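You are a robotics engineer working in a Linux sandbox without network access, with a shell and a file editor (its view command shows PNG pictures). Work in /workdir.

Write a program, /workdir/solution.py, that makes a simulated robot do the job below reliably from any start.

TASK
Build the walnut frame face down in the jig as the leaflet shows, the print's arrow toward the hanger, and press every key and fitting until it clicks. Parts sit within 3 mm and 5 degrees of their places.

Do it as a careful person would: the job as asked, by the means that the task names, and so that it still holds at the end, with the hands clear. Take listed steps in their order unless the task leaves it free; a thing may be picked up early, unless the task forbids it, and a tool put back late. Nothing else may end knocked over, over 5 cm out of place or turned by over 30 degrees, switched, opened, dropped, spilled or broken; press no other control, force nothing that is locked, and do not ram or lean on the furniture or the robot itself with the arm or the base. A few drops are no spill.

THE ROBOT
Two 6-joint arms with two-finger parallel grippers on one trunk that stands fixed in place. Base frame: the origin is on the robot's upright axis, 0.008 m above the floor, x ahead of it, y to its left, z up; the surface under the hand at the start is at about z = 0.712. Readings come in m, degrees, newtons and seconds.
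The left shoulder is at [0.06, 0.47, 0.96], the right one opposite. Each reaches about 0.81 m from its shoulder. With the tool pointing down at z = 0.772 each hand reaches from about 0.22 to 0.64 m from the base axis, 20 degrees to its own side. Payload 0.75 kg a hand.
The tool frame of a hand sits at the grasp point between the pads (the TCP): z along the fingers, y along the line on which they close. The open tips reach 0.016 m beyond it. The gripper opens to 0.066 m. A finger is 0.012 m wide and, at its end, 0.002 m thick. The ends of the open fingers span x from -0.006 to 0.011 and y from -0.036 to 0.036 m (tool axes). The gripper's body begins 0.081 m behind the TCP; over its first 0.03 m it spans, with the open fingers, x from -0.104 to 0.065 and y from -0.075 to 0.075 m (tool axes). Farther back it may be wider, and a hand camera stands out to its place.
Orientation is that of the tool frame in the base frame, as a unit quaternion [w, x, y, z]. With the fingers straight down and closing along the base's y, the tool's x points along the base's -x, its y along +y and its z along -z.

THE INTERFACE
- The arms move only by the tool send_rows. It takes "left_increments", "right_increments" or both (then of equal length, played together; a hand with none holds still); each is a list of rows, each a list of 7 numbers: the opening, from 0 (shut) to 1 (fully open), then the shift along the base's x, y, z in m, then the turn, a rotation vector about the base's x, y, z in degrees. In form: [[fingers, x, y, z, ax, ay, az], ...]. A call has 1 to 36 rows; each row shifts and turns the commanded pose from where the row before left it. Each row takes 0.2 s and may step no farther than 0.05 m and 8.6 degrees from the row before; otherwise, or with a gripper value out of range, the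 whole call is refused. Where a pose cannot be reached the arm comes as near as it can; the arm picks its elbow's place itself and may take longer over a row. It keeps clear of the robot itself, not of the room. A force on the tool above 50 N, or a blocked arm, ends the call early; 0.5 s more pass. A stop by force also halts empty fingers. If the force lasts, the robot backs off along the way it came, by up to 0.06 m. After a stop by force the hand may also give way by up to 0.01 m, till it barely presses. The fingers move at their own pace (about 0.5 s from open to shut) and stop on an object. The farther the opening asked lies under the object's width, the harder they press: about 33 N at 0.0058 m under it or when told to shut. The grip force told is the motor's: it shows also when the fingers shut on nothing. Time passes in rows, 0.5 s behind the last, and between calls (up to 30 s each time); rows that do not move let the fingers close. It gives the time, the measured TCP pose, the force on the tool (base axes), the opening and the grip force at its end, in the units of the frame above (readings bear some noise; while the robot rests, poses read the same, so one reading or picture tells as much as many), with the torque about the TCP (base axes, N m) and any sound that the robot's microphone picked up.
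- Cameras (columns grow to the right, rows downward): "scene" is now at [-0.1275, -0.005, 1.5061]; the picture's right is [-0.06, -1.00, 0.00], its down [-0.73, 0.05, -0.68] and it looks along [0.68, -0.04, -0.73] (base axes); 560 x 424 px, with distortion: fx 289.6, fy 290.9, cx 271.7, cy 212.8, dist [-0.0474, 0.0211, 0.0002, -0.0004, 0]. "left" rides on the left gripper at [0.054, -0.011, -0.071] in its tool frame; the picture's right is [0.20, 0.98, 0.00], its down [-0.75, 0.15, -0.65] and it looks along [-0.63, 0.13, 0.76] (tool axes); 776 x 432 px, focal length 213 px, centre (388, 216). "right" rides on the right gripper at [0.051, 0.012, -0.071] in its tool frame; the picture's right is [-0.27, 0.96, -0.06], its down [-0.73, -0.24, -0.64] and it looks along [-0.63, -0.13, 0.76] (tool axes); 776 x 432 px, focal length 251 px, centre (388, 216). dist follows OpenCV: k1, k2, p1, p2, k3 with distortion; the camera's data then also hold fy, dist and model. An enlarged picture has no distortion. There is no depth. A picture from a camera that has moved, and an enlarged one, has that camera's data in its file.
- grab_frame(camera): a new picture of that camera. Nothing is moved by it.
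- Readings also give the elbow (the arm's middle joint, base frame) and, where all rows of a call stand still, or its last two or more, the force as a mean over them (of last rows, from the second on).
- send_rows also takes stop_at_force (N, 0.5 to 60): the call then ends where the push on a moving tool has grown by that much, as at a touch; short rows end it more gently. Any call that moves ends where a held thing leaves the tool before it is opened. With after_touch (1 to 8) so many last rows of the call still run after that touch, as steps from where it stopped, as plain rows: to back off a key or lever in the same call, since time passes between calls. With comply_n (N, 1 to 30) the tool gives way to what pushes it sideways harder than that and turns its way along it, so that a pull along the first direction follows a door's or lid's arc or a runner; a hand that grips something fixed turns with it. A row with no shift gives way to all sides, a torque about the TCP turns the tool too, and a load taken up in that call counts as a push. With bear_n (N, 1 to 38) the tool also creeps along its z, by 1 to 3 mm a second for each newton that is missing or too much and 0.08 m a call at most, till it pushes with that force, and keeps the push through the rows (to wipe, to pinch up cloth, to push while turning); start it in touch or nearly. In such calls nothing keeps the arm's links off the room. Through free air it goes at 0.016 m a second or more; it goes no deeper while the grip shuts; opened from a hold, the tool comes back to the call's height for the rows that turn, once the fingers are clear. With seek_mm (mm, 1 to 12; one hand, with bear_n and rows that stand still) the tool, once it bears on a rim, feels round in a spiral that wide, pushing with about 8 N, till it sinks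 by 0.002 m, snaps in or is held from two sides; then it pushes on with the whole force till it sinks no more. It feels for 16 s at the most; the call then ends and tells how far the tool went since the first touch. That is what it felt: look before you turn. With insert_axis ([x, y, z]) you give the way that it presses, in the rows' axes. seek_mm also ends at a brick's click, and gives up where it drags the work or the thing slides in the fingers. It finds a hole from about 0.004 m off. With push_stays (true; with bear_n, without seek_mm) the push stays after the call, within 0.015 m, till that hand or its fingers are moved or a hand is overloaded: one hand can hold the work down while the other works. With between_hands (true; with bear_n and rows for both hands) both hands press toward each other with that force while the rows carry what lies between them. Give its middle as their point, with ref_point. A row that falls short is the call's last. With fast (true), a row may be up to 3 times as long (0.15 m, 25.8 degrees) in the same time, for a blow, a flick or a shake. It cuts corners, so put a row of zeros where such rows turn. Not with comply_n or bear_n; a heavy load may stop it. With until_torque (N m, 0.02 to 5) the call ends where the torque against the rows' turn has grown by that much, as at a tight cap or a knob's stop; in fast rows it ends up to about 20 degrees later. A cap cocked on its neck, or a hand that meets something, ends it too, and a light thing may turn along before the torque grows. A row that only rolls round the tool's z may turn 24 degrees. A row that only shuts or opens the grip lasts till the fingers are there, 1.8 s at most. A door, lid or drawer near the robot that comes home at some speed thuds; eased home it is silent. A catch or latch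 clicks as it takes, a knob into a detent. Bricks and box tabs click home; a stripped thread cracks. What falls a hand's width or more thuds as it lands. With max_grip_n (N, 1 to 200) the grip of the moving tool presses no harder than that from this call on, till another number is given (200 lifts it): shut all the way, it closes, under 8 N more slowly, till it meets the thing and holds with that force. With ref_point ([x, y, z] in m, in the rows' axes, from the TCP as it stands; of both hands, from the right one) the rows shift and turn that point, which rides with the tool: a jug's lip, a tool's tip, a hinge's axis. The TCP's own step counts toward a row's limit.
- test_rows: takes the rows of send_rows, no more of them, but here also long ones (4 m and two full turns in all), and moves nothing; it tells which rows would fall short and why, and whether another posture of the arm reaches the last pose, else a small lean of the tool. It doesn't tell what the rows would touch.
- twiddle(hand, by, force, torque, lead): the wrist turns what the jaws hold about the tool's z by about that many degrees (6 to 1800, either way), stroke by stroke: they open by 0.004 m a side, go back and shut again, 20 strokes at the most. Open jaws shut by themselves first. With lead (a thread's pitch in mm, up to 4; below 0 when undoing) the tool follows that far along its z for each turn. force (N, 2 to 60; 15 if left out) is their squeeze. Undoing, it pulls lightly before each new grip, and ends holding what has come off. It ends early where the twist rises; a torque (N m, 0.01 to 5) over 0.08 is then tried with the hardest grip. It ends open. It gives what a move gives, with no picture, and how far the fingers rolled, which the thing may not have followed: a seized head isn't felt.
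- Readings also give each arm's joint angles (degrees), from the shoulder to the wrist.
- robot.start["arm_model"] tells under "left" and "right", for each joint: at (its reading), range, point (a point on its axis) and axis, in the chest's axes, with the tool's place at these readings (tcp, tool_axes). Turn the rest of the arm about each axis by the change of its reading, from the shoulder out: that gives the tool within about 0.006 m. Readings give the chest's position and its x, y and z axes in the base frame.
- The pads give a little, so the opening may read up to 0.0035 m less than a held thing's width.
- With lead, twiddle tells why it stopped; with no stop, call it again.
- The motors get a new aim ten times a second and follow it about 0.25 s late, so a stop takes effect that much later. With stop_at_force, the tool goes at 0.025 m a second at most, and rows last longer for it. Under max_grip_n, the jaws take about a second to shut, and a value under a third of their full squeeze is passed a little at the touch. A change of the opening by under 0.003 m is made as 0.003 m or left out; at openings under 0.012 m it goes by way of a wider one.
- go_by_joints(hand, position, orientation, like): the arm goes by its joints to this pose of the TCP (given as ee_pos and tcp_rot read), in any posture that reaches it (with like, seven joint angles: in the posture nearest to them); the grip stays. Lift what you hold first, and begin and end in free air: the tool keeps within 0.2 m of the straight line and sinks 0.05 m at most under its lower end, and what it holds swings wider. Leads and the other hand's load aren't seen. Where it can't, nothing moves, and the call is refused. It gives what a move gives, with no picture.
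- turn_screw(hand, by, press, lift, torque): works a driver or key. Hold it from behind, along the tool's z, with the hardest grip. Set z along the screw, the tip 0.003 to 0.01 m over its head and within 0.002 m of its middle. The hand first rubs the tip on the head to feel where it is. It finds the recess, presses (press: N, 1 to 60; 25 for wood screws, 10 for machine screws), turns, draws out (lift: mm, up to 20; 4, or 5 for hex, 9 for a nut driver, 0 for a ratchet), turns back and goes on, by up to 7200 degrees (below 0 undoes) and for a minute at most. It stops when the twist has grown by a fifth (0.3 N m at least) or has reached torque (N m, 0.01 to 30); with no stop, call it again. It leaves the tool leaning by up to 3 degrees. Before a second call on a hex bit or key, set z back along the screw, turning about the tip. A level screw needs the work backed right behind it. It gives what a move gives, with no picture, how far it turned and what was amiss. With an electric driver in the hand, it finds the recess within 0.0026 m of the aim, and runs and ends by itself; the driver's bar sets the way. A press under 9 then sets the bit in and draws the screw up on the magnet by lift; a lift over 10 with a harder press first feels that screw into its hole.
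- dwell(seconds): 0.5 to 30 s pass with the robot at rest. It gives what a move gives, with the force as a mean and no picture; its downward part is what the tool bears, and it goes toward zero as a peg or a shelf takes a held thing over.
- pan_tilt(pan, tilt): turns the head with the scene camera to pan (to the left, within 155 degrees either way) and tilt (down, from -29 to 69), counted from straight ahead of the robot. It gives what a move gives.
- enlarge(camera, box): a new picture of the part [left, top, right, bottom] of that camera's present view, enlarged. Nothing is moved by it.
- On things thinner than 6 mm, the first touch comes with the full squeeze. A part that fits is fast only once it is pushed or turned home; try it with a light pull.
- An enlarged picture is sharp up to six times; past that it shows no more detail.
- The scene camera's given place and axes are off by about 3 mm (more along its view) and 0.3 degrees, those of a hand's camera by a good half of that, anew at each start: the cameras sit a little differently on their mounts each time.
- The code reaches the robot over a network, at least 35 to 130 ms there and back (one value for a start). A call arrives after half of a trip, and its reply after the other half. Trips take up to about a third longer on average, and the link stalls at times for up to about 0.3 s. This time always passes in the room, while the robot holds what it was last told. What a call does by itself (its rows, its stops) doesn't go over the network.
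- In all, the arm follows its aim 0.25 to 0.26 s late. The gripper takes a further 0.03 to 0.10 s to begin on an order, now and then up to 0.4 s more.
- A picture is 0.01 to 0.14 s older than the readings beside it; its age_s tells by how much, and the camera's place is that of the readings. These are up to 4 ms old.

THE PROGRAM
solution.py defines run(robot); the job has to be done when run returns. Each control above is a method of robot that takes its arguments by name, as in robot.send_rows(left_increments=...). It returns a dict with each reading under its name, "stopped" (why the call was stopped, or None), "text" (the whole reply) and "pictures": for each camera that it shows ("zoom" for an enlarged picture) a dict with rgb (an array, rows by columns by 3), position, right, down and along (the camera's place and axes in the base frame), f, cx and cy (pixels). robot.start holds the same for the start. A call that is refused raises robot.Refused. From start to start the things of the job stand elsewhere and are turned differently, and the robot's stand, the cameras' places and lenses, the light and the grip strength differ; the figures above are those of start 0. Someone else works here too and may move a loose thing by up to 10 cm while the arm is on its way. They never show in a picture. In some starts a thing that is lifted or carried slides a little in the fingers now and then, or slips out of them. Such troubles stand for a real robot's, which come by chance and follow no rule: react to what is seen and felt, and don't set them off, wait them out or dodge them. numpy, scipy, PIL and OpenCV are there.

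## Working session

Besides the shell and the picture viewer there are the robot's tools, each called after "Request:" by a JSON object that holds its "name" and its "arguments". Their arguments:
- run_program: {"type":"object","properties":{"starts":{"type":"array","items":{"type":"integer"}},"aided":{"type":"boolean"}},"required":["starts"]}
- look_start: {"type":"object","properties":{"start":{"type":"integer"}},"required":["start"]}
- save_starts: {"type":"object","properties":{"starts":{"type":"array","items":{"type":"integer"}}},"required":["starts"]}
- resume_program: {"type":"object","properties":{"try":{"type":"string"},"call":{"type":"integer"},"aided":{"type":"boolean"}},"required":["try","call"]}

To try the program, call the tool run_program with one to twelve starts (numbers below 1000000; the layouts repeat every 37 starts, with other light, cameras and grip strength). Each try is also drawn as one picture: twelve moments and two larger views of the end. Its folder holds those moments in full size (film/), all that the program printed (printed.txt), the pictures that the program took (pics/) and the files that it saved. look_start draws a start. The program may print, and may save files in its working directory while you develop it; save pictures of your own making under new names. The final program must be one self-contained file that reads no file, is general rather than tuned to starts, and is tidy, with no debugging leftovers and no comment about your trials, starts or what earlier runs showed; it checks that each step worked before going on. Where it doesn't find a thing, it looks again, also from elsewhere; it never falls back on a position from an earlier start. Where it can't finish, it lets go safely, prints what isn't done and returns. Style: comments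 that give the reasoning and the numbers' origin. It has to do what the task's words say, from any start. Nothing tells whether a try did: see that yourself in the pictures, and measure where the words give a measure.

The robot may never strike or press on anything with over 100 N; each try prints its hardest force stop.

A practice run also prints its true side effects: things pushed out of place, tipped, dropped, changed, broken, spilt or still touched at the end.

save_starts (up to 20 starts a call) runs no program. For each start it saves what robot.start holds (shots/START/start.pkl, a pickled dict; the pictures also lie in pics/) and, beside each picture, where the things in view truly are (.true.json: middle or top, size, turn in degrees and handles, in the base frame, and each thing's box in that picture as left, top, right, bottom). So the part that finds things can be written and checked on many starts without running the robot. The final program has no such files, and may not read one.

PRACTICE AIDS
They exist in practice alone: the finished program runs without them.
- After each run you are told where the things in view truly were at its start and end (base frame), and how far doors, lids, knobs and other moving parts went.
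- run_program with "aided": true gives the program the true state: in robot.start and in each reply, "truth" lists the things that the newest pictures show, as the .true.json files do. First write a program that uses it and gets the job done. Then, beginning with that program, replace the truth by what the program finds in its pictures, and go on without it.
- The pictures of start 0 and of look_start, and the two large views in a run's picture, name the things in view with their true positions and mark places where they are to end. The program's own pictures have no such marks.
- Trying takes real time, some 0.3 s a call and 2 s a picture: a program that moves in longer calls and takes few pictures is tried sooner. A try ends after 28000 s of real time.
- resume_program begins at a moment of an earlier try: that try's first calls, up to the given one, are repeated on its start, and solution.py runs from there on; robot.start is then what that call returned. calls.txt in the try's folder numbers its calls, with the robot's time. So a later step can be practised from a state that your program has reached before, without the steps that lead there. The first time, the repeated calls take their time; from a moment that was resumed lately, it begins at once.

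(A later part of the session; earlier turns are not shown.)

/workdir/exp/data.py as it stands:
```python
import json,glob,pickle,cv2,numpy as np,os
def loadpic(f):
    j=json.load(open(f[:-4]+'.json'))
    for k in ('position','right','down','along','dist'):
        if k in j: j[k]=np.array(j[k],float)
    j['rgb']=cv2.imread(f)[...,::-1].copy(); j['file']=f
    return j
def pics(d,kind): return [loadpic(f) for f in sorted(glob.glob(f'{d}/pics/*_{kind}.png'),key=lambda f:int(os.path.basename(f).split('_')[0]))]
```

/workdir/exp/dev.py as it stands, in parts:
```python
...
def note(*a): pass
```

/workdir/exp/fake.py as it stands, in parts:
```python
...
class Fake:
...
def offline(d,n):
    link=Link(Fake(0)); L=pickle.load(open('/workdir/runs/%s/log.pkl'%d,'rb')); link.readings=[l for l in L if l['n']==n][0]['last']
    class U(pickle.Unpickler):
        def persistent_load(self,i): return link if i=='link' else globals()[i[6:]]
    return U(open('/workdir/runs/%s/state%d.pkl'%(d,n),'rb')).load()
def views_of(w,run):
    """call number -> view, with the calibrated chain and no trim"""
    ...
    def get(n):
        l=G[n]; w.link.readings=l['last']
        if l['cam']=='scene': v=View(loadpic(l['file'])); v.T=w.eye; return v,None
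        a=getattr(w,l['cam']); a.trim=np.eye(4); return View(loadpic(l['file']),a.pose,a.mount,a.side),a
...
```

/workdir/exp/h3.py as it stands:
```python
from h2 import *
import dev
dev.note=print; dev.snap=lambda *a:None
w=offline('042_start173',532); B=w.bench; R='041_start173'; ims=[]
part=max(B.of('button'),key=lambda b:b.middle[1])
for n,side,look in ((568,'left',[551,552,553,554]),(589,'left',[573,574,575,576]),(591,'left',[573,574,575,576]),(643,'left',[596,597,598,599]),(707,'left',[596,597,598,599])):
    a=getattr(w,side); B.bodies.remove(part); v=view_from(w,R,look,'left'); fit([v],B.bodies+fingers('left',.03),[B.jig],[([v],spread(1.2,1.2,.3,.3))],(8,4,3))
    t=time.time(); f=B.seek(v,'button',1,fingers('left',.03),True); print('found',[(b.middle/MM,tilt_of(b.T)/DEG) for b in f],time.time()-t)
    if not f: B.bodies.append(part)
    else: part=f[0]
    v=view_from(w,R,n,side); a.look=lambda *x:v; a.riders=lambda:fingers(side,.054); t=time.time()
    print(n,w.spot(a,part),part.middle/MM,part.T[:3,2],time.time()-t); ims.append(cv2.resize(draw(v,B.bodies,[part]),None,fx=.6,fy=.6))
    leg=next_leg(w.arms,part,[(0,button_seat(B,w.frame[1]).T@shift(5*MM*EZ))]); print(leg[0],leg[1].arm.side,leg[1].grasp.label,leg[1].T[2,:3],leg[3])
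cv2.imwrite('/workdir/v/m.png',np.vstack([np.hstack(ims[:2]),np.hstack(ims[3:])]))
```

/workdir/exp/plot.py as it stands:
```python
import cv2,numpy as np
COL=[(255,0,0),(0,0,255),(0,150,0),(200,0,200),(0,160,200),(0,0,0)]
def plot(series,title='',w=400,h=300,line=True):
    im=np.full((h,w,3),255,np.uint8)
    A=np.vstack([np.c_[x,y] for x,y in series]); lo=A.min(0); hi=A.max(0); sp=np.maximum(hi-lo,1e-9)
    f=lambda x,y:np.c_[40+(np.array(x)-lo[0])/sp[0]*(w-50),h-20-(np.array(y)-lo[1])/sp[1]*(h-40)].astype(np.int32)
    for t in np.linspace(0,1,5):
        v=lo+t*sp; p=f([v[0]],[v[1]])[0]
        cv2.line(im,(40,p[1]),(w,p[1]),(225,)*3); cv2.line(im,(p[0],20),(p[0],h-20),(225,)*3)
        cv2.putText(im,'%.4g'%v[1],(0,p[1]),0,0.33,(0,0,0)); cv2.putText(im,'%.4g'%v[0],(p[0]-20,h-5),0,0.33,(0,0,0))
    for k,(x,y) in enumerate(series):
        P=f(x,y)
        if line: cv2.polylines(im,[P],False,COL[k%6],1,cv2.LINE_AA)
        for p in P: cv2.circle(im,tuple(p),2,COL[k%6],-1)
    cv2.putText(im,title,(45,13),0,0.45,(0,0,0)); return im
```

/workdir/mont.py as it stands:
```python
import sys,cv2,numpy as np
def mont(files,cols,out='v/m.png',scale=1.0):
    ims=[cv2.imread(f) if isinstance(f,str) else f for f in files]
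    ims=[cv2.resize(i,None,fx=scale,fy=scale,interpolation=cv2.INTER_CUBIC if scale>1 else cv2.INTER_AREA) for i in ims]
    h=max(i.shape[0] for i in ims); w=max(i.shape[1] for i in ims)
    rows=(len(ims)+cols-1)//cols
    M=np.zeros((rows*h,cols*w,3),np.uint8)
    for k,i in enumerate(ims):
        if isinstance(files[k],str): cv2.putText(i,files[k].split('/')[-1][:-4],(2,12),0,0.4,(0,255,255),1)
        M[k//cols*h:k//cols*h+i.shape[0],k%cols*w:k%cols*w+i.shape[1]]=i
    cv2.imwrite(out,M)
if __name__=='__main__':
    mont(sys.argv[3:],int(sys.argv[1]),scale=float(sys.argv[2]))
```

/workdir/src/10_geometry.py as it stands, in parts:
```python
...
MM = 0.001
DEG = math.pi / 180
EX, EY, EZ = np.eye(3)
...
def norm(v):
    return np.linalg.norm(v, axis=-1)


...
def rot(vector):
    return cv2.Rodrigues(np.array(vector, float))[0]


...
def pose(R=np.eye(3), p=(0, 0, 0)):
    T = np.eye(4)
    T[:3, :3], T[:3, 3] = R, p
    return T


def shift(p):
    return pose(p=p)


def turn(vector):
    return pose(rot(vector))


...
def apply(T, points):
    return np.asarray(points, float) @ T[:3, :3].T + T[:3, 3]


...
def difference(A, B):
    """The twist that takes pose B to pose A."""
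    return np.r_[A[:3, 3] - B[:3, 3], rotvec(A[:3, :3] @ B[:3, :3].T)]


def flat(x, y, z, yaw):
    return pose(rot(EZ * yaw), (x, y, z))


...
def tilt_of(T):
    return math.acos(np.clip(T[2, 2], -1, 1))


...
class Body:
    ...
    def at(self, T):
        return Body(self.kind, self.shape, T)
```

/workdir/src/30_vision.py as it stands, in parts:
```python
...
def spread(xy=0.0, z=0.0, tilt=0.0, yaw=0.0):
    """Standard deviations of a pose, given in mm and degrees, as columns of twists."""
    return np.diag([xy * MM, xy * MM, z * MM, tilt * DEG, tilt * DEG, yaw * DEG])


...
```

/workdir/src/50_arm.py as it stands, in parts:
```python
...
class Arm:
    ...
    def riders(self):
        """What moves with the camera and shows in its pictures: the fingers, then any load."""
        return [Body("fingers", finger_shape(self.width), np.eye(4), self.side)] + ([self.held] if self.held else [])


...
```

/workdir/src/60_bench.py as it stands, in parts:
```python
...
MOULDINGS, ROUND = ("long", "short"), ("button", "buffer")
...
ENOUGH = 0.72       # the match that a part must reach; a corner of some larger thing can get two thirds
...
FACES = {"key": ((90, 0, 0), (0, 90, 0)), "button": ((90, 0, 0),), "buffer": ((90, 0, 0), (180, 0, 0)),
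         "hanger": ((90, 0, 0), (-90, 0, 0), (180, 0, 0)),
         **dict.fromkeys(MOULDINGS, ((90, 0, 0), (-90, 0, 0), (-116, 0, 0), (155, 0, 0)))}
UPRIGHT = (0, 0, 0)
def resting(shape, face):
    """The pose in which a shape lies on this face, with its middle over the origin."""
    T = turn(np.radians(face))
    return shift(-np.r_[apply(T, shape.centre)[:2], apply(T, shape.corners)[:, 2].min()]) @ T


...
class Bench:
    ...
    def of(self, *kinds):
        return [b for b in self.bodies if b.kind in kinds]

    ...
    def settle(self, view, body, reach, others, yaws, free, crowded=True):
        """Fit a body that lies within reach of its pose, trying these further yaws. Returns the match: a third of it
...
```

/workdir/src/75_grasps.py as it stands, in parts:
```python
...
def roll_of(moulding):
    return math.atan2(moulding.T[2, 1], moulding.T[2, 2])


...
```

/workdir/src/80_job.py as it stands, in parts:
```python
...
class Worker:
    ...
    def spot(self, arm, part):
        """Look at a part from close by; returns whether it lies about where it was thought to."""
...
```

```bash
cd /workdir && cp -r src /tmp/src_043 && ./rep <<'EOF'
@@@ 80
            plain, tries = (match, part.T), []
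...
            best = max(tries, key=lambda t: t[0])
===
            plain, tries = (match, part.T), []
            if part.kind in MOULDINGS:
                turns = [turn(EZ * yaw) @ turn(before[:3, 0] * (roll * DEG - roll_of(part)))
                         for yaw in (0, math.pi) for roll, _, _ in (UPRIGHT, *FACES[part.kind])]
            else:
                turns = [np.eye(4)] + [turn(rot(EZ * way * DEG) @ EX * lean * DEG)
                                       for way in range(0, 360, 30) for lean in (30, 60, 90)]
            for T in turns:
                part.T, free = shift(middle) @ T @ shift(-middle) @ before, spread(4, 3, 10, 8)
                if part.kind in MOULDINGS:      # it lies flat on a face, and on the same floor
                    floors = [apply(P, part.shape.corners)[:, 2].min() for P in (before, part.T)]
                    part.T, free = shift(EZ * (floors[0] - floors[1])) @ part.T, spread(4, 2, 2, 8)
                tries.append((self.bench.settle(view, part, 8 * MM, arm.riders(), yaws, free), part.T))
            note("  faces", np.round([t[0] for t in tries], 2)) if part.kind in MOULDINGS else 0
            best = max(tries, key=lambda t: t[0])
EOF
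cat > exp/h4.py <<'EOF'
from fake import *
import dev
dev.note=print; dev.snap=lambda *a:None
for run,st,n,true in (('043_start195',115,117,-116),('043_start195',115,119,-116),('043_start196',112,114,153),('043_start196',112,117,153),('043_start194',84,86,0),('043_start194',144,146,0),('043_start196',179,181,90),('043_start194',256,280,90),('043_start196',261,263,-116),('043_start197',129,131,154)):
    w=offline(run,st); B=w.bench; get=views_of(w,run)
    try: v,a=get(n)
    except KeyError: print('no pic',run,n); continue
    part=[b for b in B.of('long','short') if b.fallen and b not in w.mounted][0]; r0=roll_of(part)/DEG
    a.look=lambda *x:v; w.hold_up=lambda *a,**k:None
    ok=w.spot(a,part); print('==',run,n,'true',true,'before %.0f now %.0f'%(r0,roll_of(part)/DEG),ok)
EOF
cat exp/dev.py | head -20; cd exp && python3 h4.py 2>&1 | cut -c1-150
```

```text
import sys,glob,os,time,pickle,json
sys.path.insert(0,'/workdir/exp'); sys.path.insert(0,'/workdir')
for _f in sorted(glob.glob('/workdir/src/*.py')): exec(compile(open(_f).read(),_f,'exec'))
from data import loadpic,pics
from mont import mont
from plot import plot
np.set_printoptions(precision=2,suppress=True,linewidth=200)
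def draw(view,bodies,used=None,k=1,text='',gamma=0.65):
    im=(255*(view.rgb[...,::-1]/255.)**gamma).astype(np.uint8).copy()
    if k!=1: im=cv2.resize(im,None,fx=k,fy=k,interpolation=cv2.INTER_CUBIC)
    for b in used or bodies:
        e=Edges(view,b,bodies)
        if not len(e): continue
        e.measure(3)
        for p,s in zip(e.uv,e.support()):
            cv2.circle(im,tuple(np.round(((p+.5)*k-.5)*16).astype(int)),10,(0,255,0) if s>0.3 else (0,0,255),-1,cv2.LINE_AA,4)
    cv2.putText(im,text,(3,14),0,0.5,(0,255,255)); return im
def tw(t): return np.r_[t[:3]/MM,t[3:]/DEG]
def logpics(d):
    L=pickle.load(open(d+'/log.pkl','rb'))
  spot long 0.72
  faces [0.76 0.8  0.71 0.84 0.85 0.79 0.82 0.84 0.76 0.75]
  spot again 0.85 160 109
== 043_start195 117 true -116 before -109 now 160 True
  spot long 0.69
  faces [0.8  0.77 0.66 0.82 0.85 0.8  0.76 0.71 0.78 0.77]
  spot again 0.85 160 109
== 043_start195 119 true -116 before -109 now 160 True
  spot long 0.6
  faces [0.74 0.72 0.65 0.72 0.8  0.73 0.74 0.68 0.71 0.76]
  spot again 0.8 154 84
== 043_start196 114 true 153 before -84 now 154 True
  spot long 0.66
  faces [0.69 0.76 0.69 0.66 0.85 0.72 0.67 0.76 0.7  0.73]
  spot again 0.85 155 84
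== 043_start196 117 true 153 before -84 now 155 True
  spot long 0.89
  faces [0.91 0.58 0.8  0.72 0.73 0.75 0.79 0.7  0.79 0.88]
  spot again 0.91 0 1
== 043_start194 86 true 0 before 1 now 1 True
  spot long 0.85
  faces [0.84 0.75 0.8  0.74 0.84 0.76 0.76 0.71 0.72 0.91]
  spot again 0.91 155 1
== 043_start194 146 true 0 before -1 now 155 True
  spot long 0.86
  faces [0.69 0.86 0.74 0.76 0.71 0.75 0.79 0.74 0.64 0.76]
  spot again 0.86 90 90
== 043_start196 181 true 90 before 90 now 90 True
  spot short 0.68
  faces [0.71 0.94 0.87 0.89 0.65 0.76 0.85 0.89 0.54 0.57]
  spot again 0.94 90 154
== 043_start194 280 true 90 before 154 now 90 True
  spot short 0.9
== 043_start196 263 true -116 before -116 now -116 True
  spot long 0.91
== 043_start197 131 true 154 before 154 now 154 True
```

```bash
cd /workdir && ./rep <<'EOF'
@@@ 80
        before, middle, yaws = part.T, part.middle, (0, 20, -20) if part.kind == "key" else (0,)
...
        if match < ENOUGH - 0.04:
===
        before, yaws = part.T, (0, 20, -20) if part.kind == "key" else (0,)
        match = self.bench.settle(view, part, 8 * MM, arm.riders(), yaws, spread(4, 0, 0, 8))
        note("  spot", part.kind, round(match, 2))
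        tries = [(match, match, part.T)]
        for handicap, part.T, free in attitudes(part.at(before)) if part.fallen and match < 0.9 else ():
            other = self.bench.settle(view, part, 8 * MM, arm.riders(), yaws, free)
            tries.append((other - handicap, other, part.T))
        _, match, part.T = max(tries, key=lambda t: t[0])
        note("  spot again", round(match, 2), round(tilt_of(part.T) / DEG), round(tilt_of(before) / DEG)) if tries[1:] else 0
        if match < ENOUGH - 0.04:
@@@ 80
            self.shunned.append(part)
===
            self.shunned.append(part)
            if part.fallen:     # it may lie otherwise than it seemed to
                self.astray = part, min(self.arms, key=lambda arm: norm(arm.pose[:3, 3] - part.middle))
@@@ 60
def like(looks, material, table):
===
def attitudes(part):
    """How else a fallen part may lie: a handicap, the pose and its doubt. The handicap is what the best of so many
    guesses gains in match by chance."""
    middle, floor = part.middle, apply(part.T, part.shape.corners)[:, 2].min()
    if part.kind in MOULDINGS:      # flat on any face, either way round
        heading = math.atan2(part.T[1, 0], part.T[0, 0])
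        for yaw, face in itertools.product((heading, heading + math.pi), (UPRIGHT, *FACES[part.kind])):
            T = flat(*middle[:2], floor, yaw) @ resting(part.shape, face)
            yield 0.1 * (norm(difference(T, part.T)[3:]) > 15 * DEG), T, spread(4, 2, 2, 8)
    else:       # leaning on something
        for way, lean in [(0, 0), *itertools.product(range(0, 360, 30), (30, 60, 90))]:
            T = shift(middle) @ turn(rot(EZ * way * DEG) @ EX * lean * DEG) @ shift(-middle) @ part.T
            yield 0.05, T, spread(4, 3, 10, 8)


def like(looks, material, table):
EOF
cat strip.py; cd exp && python3 h4.py 2>&1 | grep == | cut -c1-150; python3 h3.py 2>&1 | cut -c1-150
```

```text
"""Build the final solution.py from src/, without the development calls."""
import ast,glob,re,sys
text=''.join(open(f).read() for f in sorted(glob.glob('/workdir/src/*.py')))
DEV={'note','snap','truth'}
def dev(node): return any(isinstance(n,ast.Call) and isinstance(n.func,ast.Name) and n.func.id in DEV for n in ast.walk(node))
lines=text.split('\n'); drop=set(); keep=set()
for n in ast.walk(ast.parse(text)):
    if isinstance(n,ast.stmt):
        (drop if isinstance(n,ast.Expr) and dev(n) else keep).add(n.lineno)
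assert not drop&keep,drop&keep
text='\n'.join(l for i,l in enumerate(lines,1) if i not in drop)
for a,b in [('width, cost, label=""):','width, cost):'),('self.cost, self.label = pose(R, tip - R @ TIP), width, cost, label','self.cost = pose(R, tip - R @ TIP), width, cost'),
            (', (heading, lean, along, z))',')'),(', (heading, lean, depth))',')'),(', (flip, slant, along)))','))')]:
    assert text.count(a)==1,a; text=text.replace(a,b)
text=re.sub(r'\n+\n(# -{20,}\n# )',r'\n\n\n\1',text); text=re.sub(r'\n{4,}','\n\n\n',text)
assert not dev(ast.parse(text))
open(sys.argv[1] if sys.argv[1:] else '/workdir/solution.py','w').write(text)
print(len(text.split('\n')),'lines; longest',max(map(len,text.split('\n'))))
== 043_start195 117 true -116 before -109 now -116 True
== 043_start195 119 true -116 before -109 now -116 True
== 043_start196 114 true 153 before -84 now 154 True
== 043_start196 117 true 153 before -84 now 154 True
== 043_start194 86 true 0 before 1 now 1 True
== 043_start194 146 true 0 before -1 now 0 True
== 043_start196 181 true 90 before 90 now 90 True
== 043_start194 280 true 90 before 154 now 90 True
== 043_start196 263 true -116 before -116 now -116 True
== 043_start197 131 true 154 before 154 now 154 True
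found [(array([438.53, 113.35, 777.03]), 90.16893212197743)] 12.36109209060669
  spot button 0.66
  spot again 0.92 153 90
  bore button 1.13
568 True [439.91 112.64 775.86] [ 0.37 -0.26  0.89] 3.320969343185425
2.351333191944461 left (0, 19, 0, 5) [ 0.14 -0.02 -0.99] True
found [(array([438.88, 112.8 , 777.39]), 89.16106619706507)] 10.973814725875854
  spot button 0.69
  spot again 0.89 26 89
589 True [440.35 111.78 776.48] [ 0.35 -0.26  0.9 ] 3.304032564163208
2.169723971451785 left (0, 19, 0, 5) [ 0.12 -0.01 -0.99] True
found [(array([438.88, 112.8 , 777.39]), 89.16106619706507)] 11.141932964324951
  spot button 0.65
  spot again 0.78 27 89
591 True [441.62 111.39 775.82] [ 0.37 -0.27  0.89] 3.376734972000122
2.5739499682840155 left (0, 19, 0, 5) [ 0.14  0.05 -0.99] True
found [(array([438.91, 112.71, 777.45]), 87.64086563301055)] 11.143179416656494
  spot button 0.54
  spot again 0.72 27 88
643 True [441.37 111.28 776.03] [ 0.37 -0.27  0.89] 3.6488633155822754
2.5108312402232866 left (0, 19, 0, 5) [ 0.14  0.03 -0.99] True
found [(array([438.91, 112.71, 777.45]), 87.64086563301055)] 11.268725395202637
  spot button 0.62
  spot again 0.87 28 88
  bore button 1.08
707 True [440.6  112.24 776.65] [ 0.36 -0.29  0.89] 3.418069362640381
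2.508094448625579 left (0, 19, 0, 5) [ 0.15  0.04 -0.99] True
```

```bash
cd /workdir && cat b.sh && ./b.sh e21 && python3 -c "import ast;ast.parse(open('solution.py').read())"
```

```text
#!/bin/bash
cd /workdir; cat src/*.py exp/hook.py exp/$1.py > solution.py; python3 -c "import ast;ast.parse(open('solution.py').read())"; python3 -m pyflakes solution.py 2>/dev/null | grep undefined
```

Request:
{"name": "run_program", "arguments": {"starts": [195,198,199,200], "aided": true}}

```text
start 195: the program ran to its end; ended at 689 s after 286 calls; force stops 0; side effects: none; picture: runs/044_start195/film.png
truly, at the start (base frame, m): long moulding middle [0.647, 0.283, 0.737], turned -172.0 degrees; short moulding middle [0.412, 0.389, 0.737], turned -4.0 degrees; long moulding middle [0.461, 0.249, 0.737], turned -3.0 degrees; short moulding middle [0.365, 0.171, 0.737], turned 149.0 degrees; acrylic pane middle [0.45, -0.355, 0.789], turned -91.0 degrees; window mount middle [0.487, -0.356, 0.789], turned -91.0 degrees; red pickup print middle [0.525, -0.357, 0.789], turned -91.0 degrees; studded backing board middle [0.559, -0.358, 0.789], turned -91.0 degrees; dovetail key middle [0.277, -0.234, 0.728], turned -113.0 degrees; retaining button middle [0.366, -0.417, 0.727], turned 97.0 degrees; dovetail key middle [0.285, 0.044, 0.728], turned -6.0 degrees; retaining button middle [0.38, -0.359, 0.727], turned -59.0 degrees; dovetail key middle [0.572, 0.171, 0.728], turned 86.0 degrees; retaining button middle [0.301, -0.372, 0.727], turned 45.0 degrees; dovetail key middle [0.308, -0.49, 0.728], turned -19.0 degrees; retaining button middle [0.373, -0.231, 0.727], turned -151.0 degrees
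truly, at the end (base frame, m): long moulding middle [0.525, -0.056, 0.753], turned 89.0 degrees; short moulding middle [0.453, -0.147, 0.753], turned -1.0 degrees; long moulding middle [0.386, -0.054, 0.753], turned -91.0 degrees; short moulding middle [0.457, 0.038, 0.753], turned 179.0 degrees; acrylic pane middle [0.45, -0.355, 0.789], turned -91.0 degrees; window mount middle [0.487, -0.356, 0.789], turned -91.0 degrees; red pickup print middle [0.525, -0.357, 0.789], turned -91.0 degrees; studded backing board middle [0.559, -0.358, 0.789], turned -91.0 degrees; dovetail key middle [0.277, -0.234, 0.728], turned -113.0 degrees; retaining button middle [0.366, -0.417, 0.727], turned 97.0 degrees; dovetail key middle [0.285, 0.044, 0.728], turned -6.0 degrees; retaining button middle [0.38, -0.359, 0.727], turned -59.0 degrees; retaining button middle [0.301, -0.372, 0.727], turned 45.0 degrees; dovetail key middle [0.308, -0.49, 0.728], turned -19.0 degrees; retaining button middle [0.373, -0.231, 0.727], turned -151.0 degrees; sawtooth hanger middle [0.248, 0.311, 0.727], turned 28.0 degrees

start 198: the program ran to its end; ended at 928 s after 360 calls; force stops 0; side effects: none; picture: runs/044_start198/film.png
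truly, at the start (base frame, m): long moulding middle [0.433, 0.451, 0.741], turned 5.0 degrees; short moulding middle [0.439, 0.268, 0.741], turned 10.0 degrees; long moulding middle [0.556, 0.487, 0.741], turned 148.0 degrees; short moulding middle [0.381, 0.388, 0.741], turned 178.0 degrees; acrylic pane middle [0.464, -0.202, 0.794], turned -91.0 degrees; window mount middle [0.502, -0.203, 0.794], turned -91.0 degrees; red pickup print middle [0.539, -0.204, 0.794], turned -91.0 degrees; studded backing board middle [0.573, -0.205, 0.794], turned -91.0 degrees; dovetail key middle [0.336, 0.085, 0.733], turned 84.0 degrees; retaining button middle [0.267, -0.166, 0.732], turned 138.0 degrees; dovetail key middle [0.28, 0.227, 0.733], turned 157.0 degrees; retaining button middle [0.281, 0.439, 0.732], turned 38.0 degrees; dovetail key middle [0.335, 0.566, 0.733], turned -143.0 degrees; retaining button middle [0.273, -0.286, 0.732], turned -59.0 degrees; dovetail key middle [0.604, -0.086, 0.733], turned 107.0 degrees; sawtooth hanger middle [0.426, 0.557, 0.732], turned -155.0 degrees
truly, at the end (base frame, m): long moulding middle [0.4, 0.099, 0.758], turned -91.0 degrees; short moulding middle [0.47, 0.19, 0.758], turned 179.0 degrees; long moulding middle [0.538, 0.097, 0.758], turned 89.0 degrees; short moulding middle [0.467, 0.006, 0.758], turned -1.0 degrees; acrylic pane middle [0.464, -0.202, 0.794], turned -91.0 degrees; window mount middle [0.502, -0.203, 0.794], turned -91.0 degrees; red pickup print middle [0.539, -0.204, 0.794], turned -91.0 degrees; studded backing board middle [0.573, -0.205, 0.794], turned -91.0 degrees; retaining button middle [0.267, -0.166, 0.732], turned 138.0 degrees; retaining button middle [0.281, 0.439, 0.732],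 turned 38.0 degrees; retaining button middle [0.273, -0.286, 0.732], turned -59.0 degrees; retaining button middle [0.519, -0.316, 0.732], turned 134.0 degrees; sawtooth hanger middle [0.426, 0.557, 0.732], turned -155.0 degrees; corner sample middle [0.312, -0.565, 0.735], turned -107.0 degrees; label middle [0.445, 0.688, 0.802], turned -91.0 degrees; corner sample middle [0.322, -0.722, 0.735], turned -95.0 degrees

start 199: the program ran to its end; ended at 868 s after 343 calls; force stops 0; side effects: none; picture: runs/044_start199/film.png
truly, at the start (base frame, m): long moulding middle [0.539, 0.213, 0.74], turned 3.0 degrees; short moulding middle [0.468, 0.354, 0.74], turned -11.0 degrees; long moulding middle [0.519, 0.283, 0.74], turned 9.0 degrees; short moulding middle [0.519, 0.407, 0.74], turned -18.0 degrees; acrylic pane middle [0.481, -0.289, 0.796], turned -93.0 degrees; window mount middle [0.522, -0.291, 0.796], turned -93.0 degrees; red pickup print middle [0.562, -0.293, 0.796], turned -93.0 degrees; studded backing board middle [0.6, -0.295, 0.797], turned -93.0 degrees; retaining button middle [0.311, -0.394, 0.73], turned -104.0 degrees; dovetail key middle [0.408, -0.151, 0.731], turned 100.0 degrees; retaining button middle [0.411, -0.4, 0.73], turned -139.0 degrees; dovetail key middle [0.505, -0.407, 0.731], turned 140.0 degrees; retaining button middle [0.36, 0.26, 0.73], turned -31.0 degrees; dovetail key middle [0.328, -0.32, 0.731], turned 17.0 degrees; retaining button middle [0.346, -0.259, 0.73], turned 158.0 degrees; sawtooth hanger middle [0.505, 0.474, 0.729], turned -2.0 degrees
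truly, at the end (base frame, m): long moulding middle [0.422, 0.013, 0.758], turned -93.0 degrees; short moulding middle [0.501, 0.11, 0.758], turned 177.0 degrees; long moulding middle [0.573, 0.007, 0.758], turned 87.0 degrees; short moulding middle [0.493, -0.09, 0.758], turned -2.0 degrees; acrylic pane middle [0.481, -0.289, 0.796], turned -93.0 degrees; window mount middle [0.522, -0.291, 0.796], turned -93.0 degrees; red pickup print middle [0.562, -0.293, 0.796], turned -93.0 degrees; studded backing board middle [0.6, -0.295, 0.797], turned -93.0 degrees; dovetail key middle [0.3, -0.149, 0.731], turned 114.0 degrees; retaining button middle [0.311, -0.394, 0.73], turned -104.0 degrees; retaining button middle [0.411, -0.4, 0.73], turned -139.0 degrees; dovetail key middle [0.505, -0.407, 0.731], turned 140.0 degrees; retaining button middle [0.36, 0.26, 0.73], turned -31.0 degrees; dovetail key middle [0.328, -0.32, 0.731], turned 17.0 degrees; retaining button middle [0.346, -0.259, 0.73], turned 158.0 degrees; sawtooth hanger middle [0.505, 0.474, 0.729], turned -2.0 degrees

start 200: the program ran to its end; ended at 931 s after 372 calls; force stops 0; side effects: none; picture: runs/044_start200/film.png
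truly, at the start (base frame, m): long moulding middle [0.48, 0.404, 0.736], turned -30.0 degrees; short moulding middle [0.455, 0.242, 0.736], turned 167.0 degrees; long moulding middle [0.468, 0.307, 0.736], turned 171.0 degrees; short moulding middle [0.49, 0.162, 0.736], turned -3.0 degrees; acrylic pane middle [0.442, -0.312, 0.795], turned -94.0 degrees; window mount middle [0.485, -0.316, 0.795], turned -94.0 degrees; red pickup print middle [0.527, -0.319, 0.795], turned -94.0 degrees; studded backing board middle [0.566, -0.322, 0.795], turned -94.0 degrees; dovetail key middle [0.376, -0.39, 0.726], turned 16.0 degrees; retaining button middle [0.699, 0.272, 0.725], turned -140.0 degrees; dovetail key middle [0.33, -0.166, 0.726], turned 116.0 degrees; retaining button middle [0.453, -0.444, 0.725], turned -17.0 degrees; dovetail key middle [0.314, 0.045, 0.726], turned -136.0 degrees; retaining button middle [0.321, -0.229, 0.725], turned 71.0 degrees; dovetail key middle [0.271, -0.188, 0.726], turned 136.0 degrees; retaining button middle [0.27, -0.244, 0.725], turned -151.0 degrees
truly, at the end (base frame, m): long moulding middle [0.55, -0.02, 0.755], turned 86.0 degrees; short moulding middle [0.462, -0.118, 0.755], turned -4.0 degrees; long moulding middle [0.392, -0.007, 0.755], turned -94.0 degrees; short moulding middle [0.48, 0.091, 0.755], turned 176.0 degrees; acrylic pane middle [0.442, -0.312, 0.795], turned -94.0 degrees; window mount middle [0.485, -0.316, 0.795], turned -94.0 degrees; red pickup print middle [0.527, -0.319, 0.795], turned -94.0 degrees; studded backing board middle [0.566, -0.322, 0.795], turned -94.0 degrees; dovetail key middle [0.376, -0.39, 0.726], turned 16.0 degrees; retaining button middle [0.699, 0.272, 0.725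], turned -140.0 degrees; retaining button middle [0.453, -0.444, 0.725], turned -17.0 degrees; dovetail key middle [0.314, 0.045, 0.726], turned -136.0 degrees; retaining button middle [0.321, -0.229, 0.725], turned 71.0 degrees; retaining button middle [0.27, -0.244, 0.725], turned -151.0 degrees; sawtooth hanger middle [0.347, 0.472, 0.725], turned 54.0 degrees; wall buffer middle [0.272, -0.082, 0.726], turned -93.0 degrees
truly, parts that move: mailer right inner wall turns from 90 (shut) to 0 (open) degrees: -0 at the start, -0 to -0 on the way, -0 at the end
```

```bash
cd /workdir; for k in 195 198 199 200; do echo == $k; grep -E "RIGHTING|TROUBLE|ALL DONE|>>" runs/044_start$k/out.txt | cut -c1-120; done; ./b.sh e15; cat exp/e15.py
```

```text
== 195
[91 197s] TROUBLE a long is no longer where it was
[131 440s] RIGHTING -122 29.326543780805842 ('left', array([430.59, -45.87, 754.47]), np.int64(0)) 1
[189 596s] RIGHTING 88 22.465162087760454 ('left', array([362.24, 268.72, 720.16]), np.int64(1)) 1
[253 740s] RIGHTING 90 22.206501166272098 ('left', array([359.28, 138.5 , 720.16]), np.int64(1)) 1
[284 794s] ALL DONE
== 198
[158 663s] TROUBLE the fingers closed to 30 mm on the long
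[177 722s] RIGHTING 155 29.778378153698732 ('left', array([434.06, 102.15, 748.7 ]), np.int64(1)) 0
[188 743s] RIGHTING 90 22.15933064201784 ('left', array([456.66, 101.63, 736.54]), np.int64(1)) 0
[207 773s]   >> stopped in row 5 (left hand): the held thing left the tool; the commanded pose is now the measured one N
[207 773s] TROUBLE the left arm was stopped: stopped in row 5 (left hand): the held thing left the tool; the commanded p
[266 1011s] RIGHTING -87 20.355245133885322 ('left', array([355.99, 316.82, 738.11]), np.int64(0)) 1
[272 1019s] TROUBLE the fingers closed to 29 mm on the short
[283 1039s] RIGHTING -92 20.276495065456327 ('left', array([355.99, 316.82, 738.11]), np.int64(0)) 1
[358 1195s] ALL DONE
== 199
[84 362s] RIGHTING 90 25.413564187310577 ('left', array([485.12,   8.39, 737.92]), np.int64(0)) 0
[226 835s] RIGHTING 154 30.169196522088214 ('left', array([441.26, 241.85, 733.34]), np.int64(0)) 1
[238 856s] RIGHTING 90 22.742641064859956 ('left', array([395.32, 298.21, 720.12]), np.int64(1)) 1
[314 1027s] RIGHTING 88 22.240416644443453 ('left', array([393.71, 293.13, 720.12]), np.int64(0)) 0
[341 1069s] ALL DONE
== 200
[113 471s] RIGHTING -78 21.774234161942257 ('left', array([442.17,  11.65, 759.08]), np.int64(0)) 1
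[115 478s] RIGHTING 154 40.55111698960895 ('right', array([ 343.26, -310.11,  737.84]), np.int64(1)) 1
[127 504s] RIGHTING 90 22.139307731526625 ('right', array([455.08,  -9.36, 738.64]), np.int64(0)) 0
[194 683s] RIGHTING 90 23.383394810617595 ('right', array([ 321.96, -295.59,  719.99]), np.int64(1)) 0
[332 1025s] RIGHTING 154 29.830381281302365 ('left', array([364.79, 243.56, 733.84]), np.int64(0)) 1
[342 1046s] RIGHTING 90 22.139307731526625 ('left', array([362.86, 217.86, 719.99]), np.int64(0)) 1
[370 1089s] ALL DONE
def go(robot):
    w=Worker(robot)
    try: w.attempt(w.prepare); save_state(w); note('parts',[b.kind for b in w.bench.of(*LOOSE)],w.bench.scale); whole(w)
    finally: w.withdraw()
```

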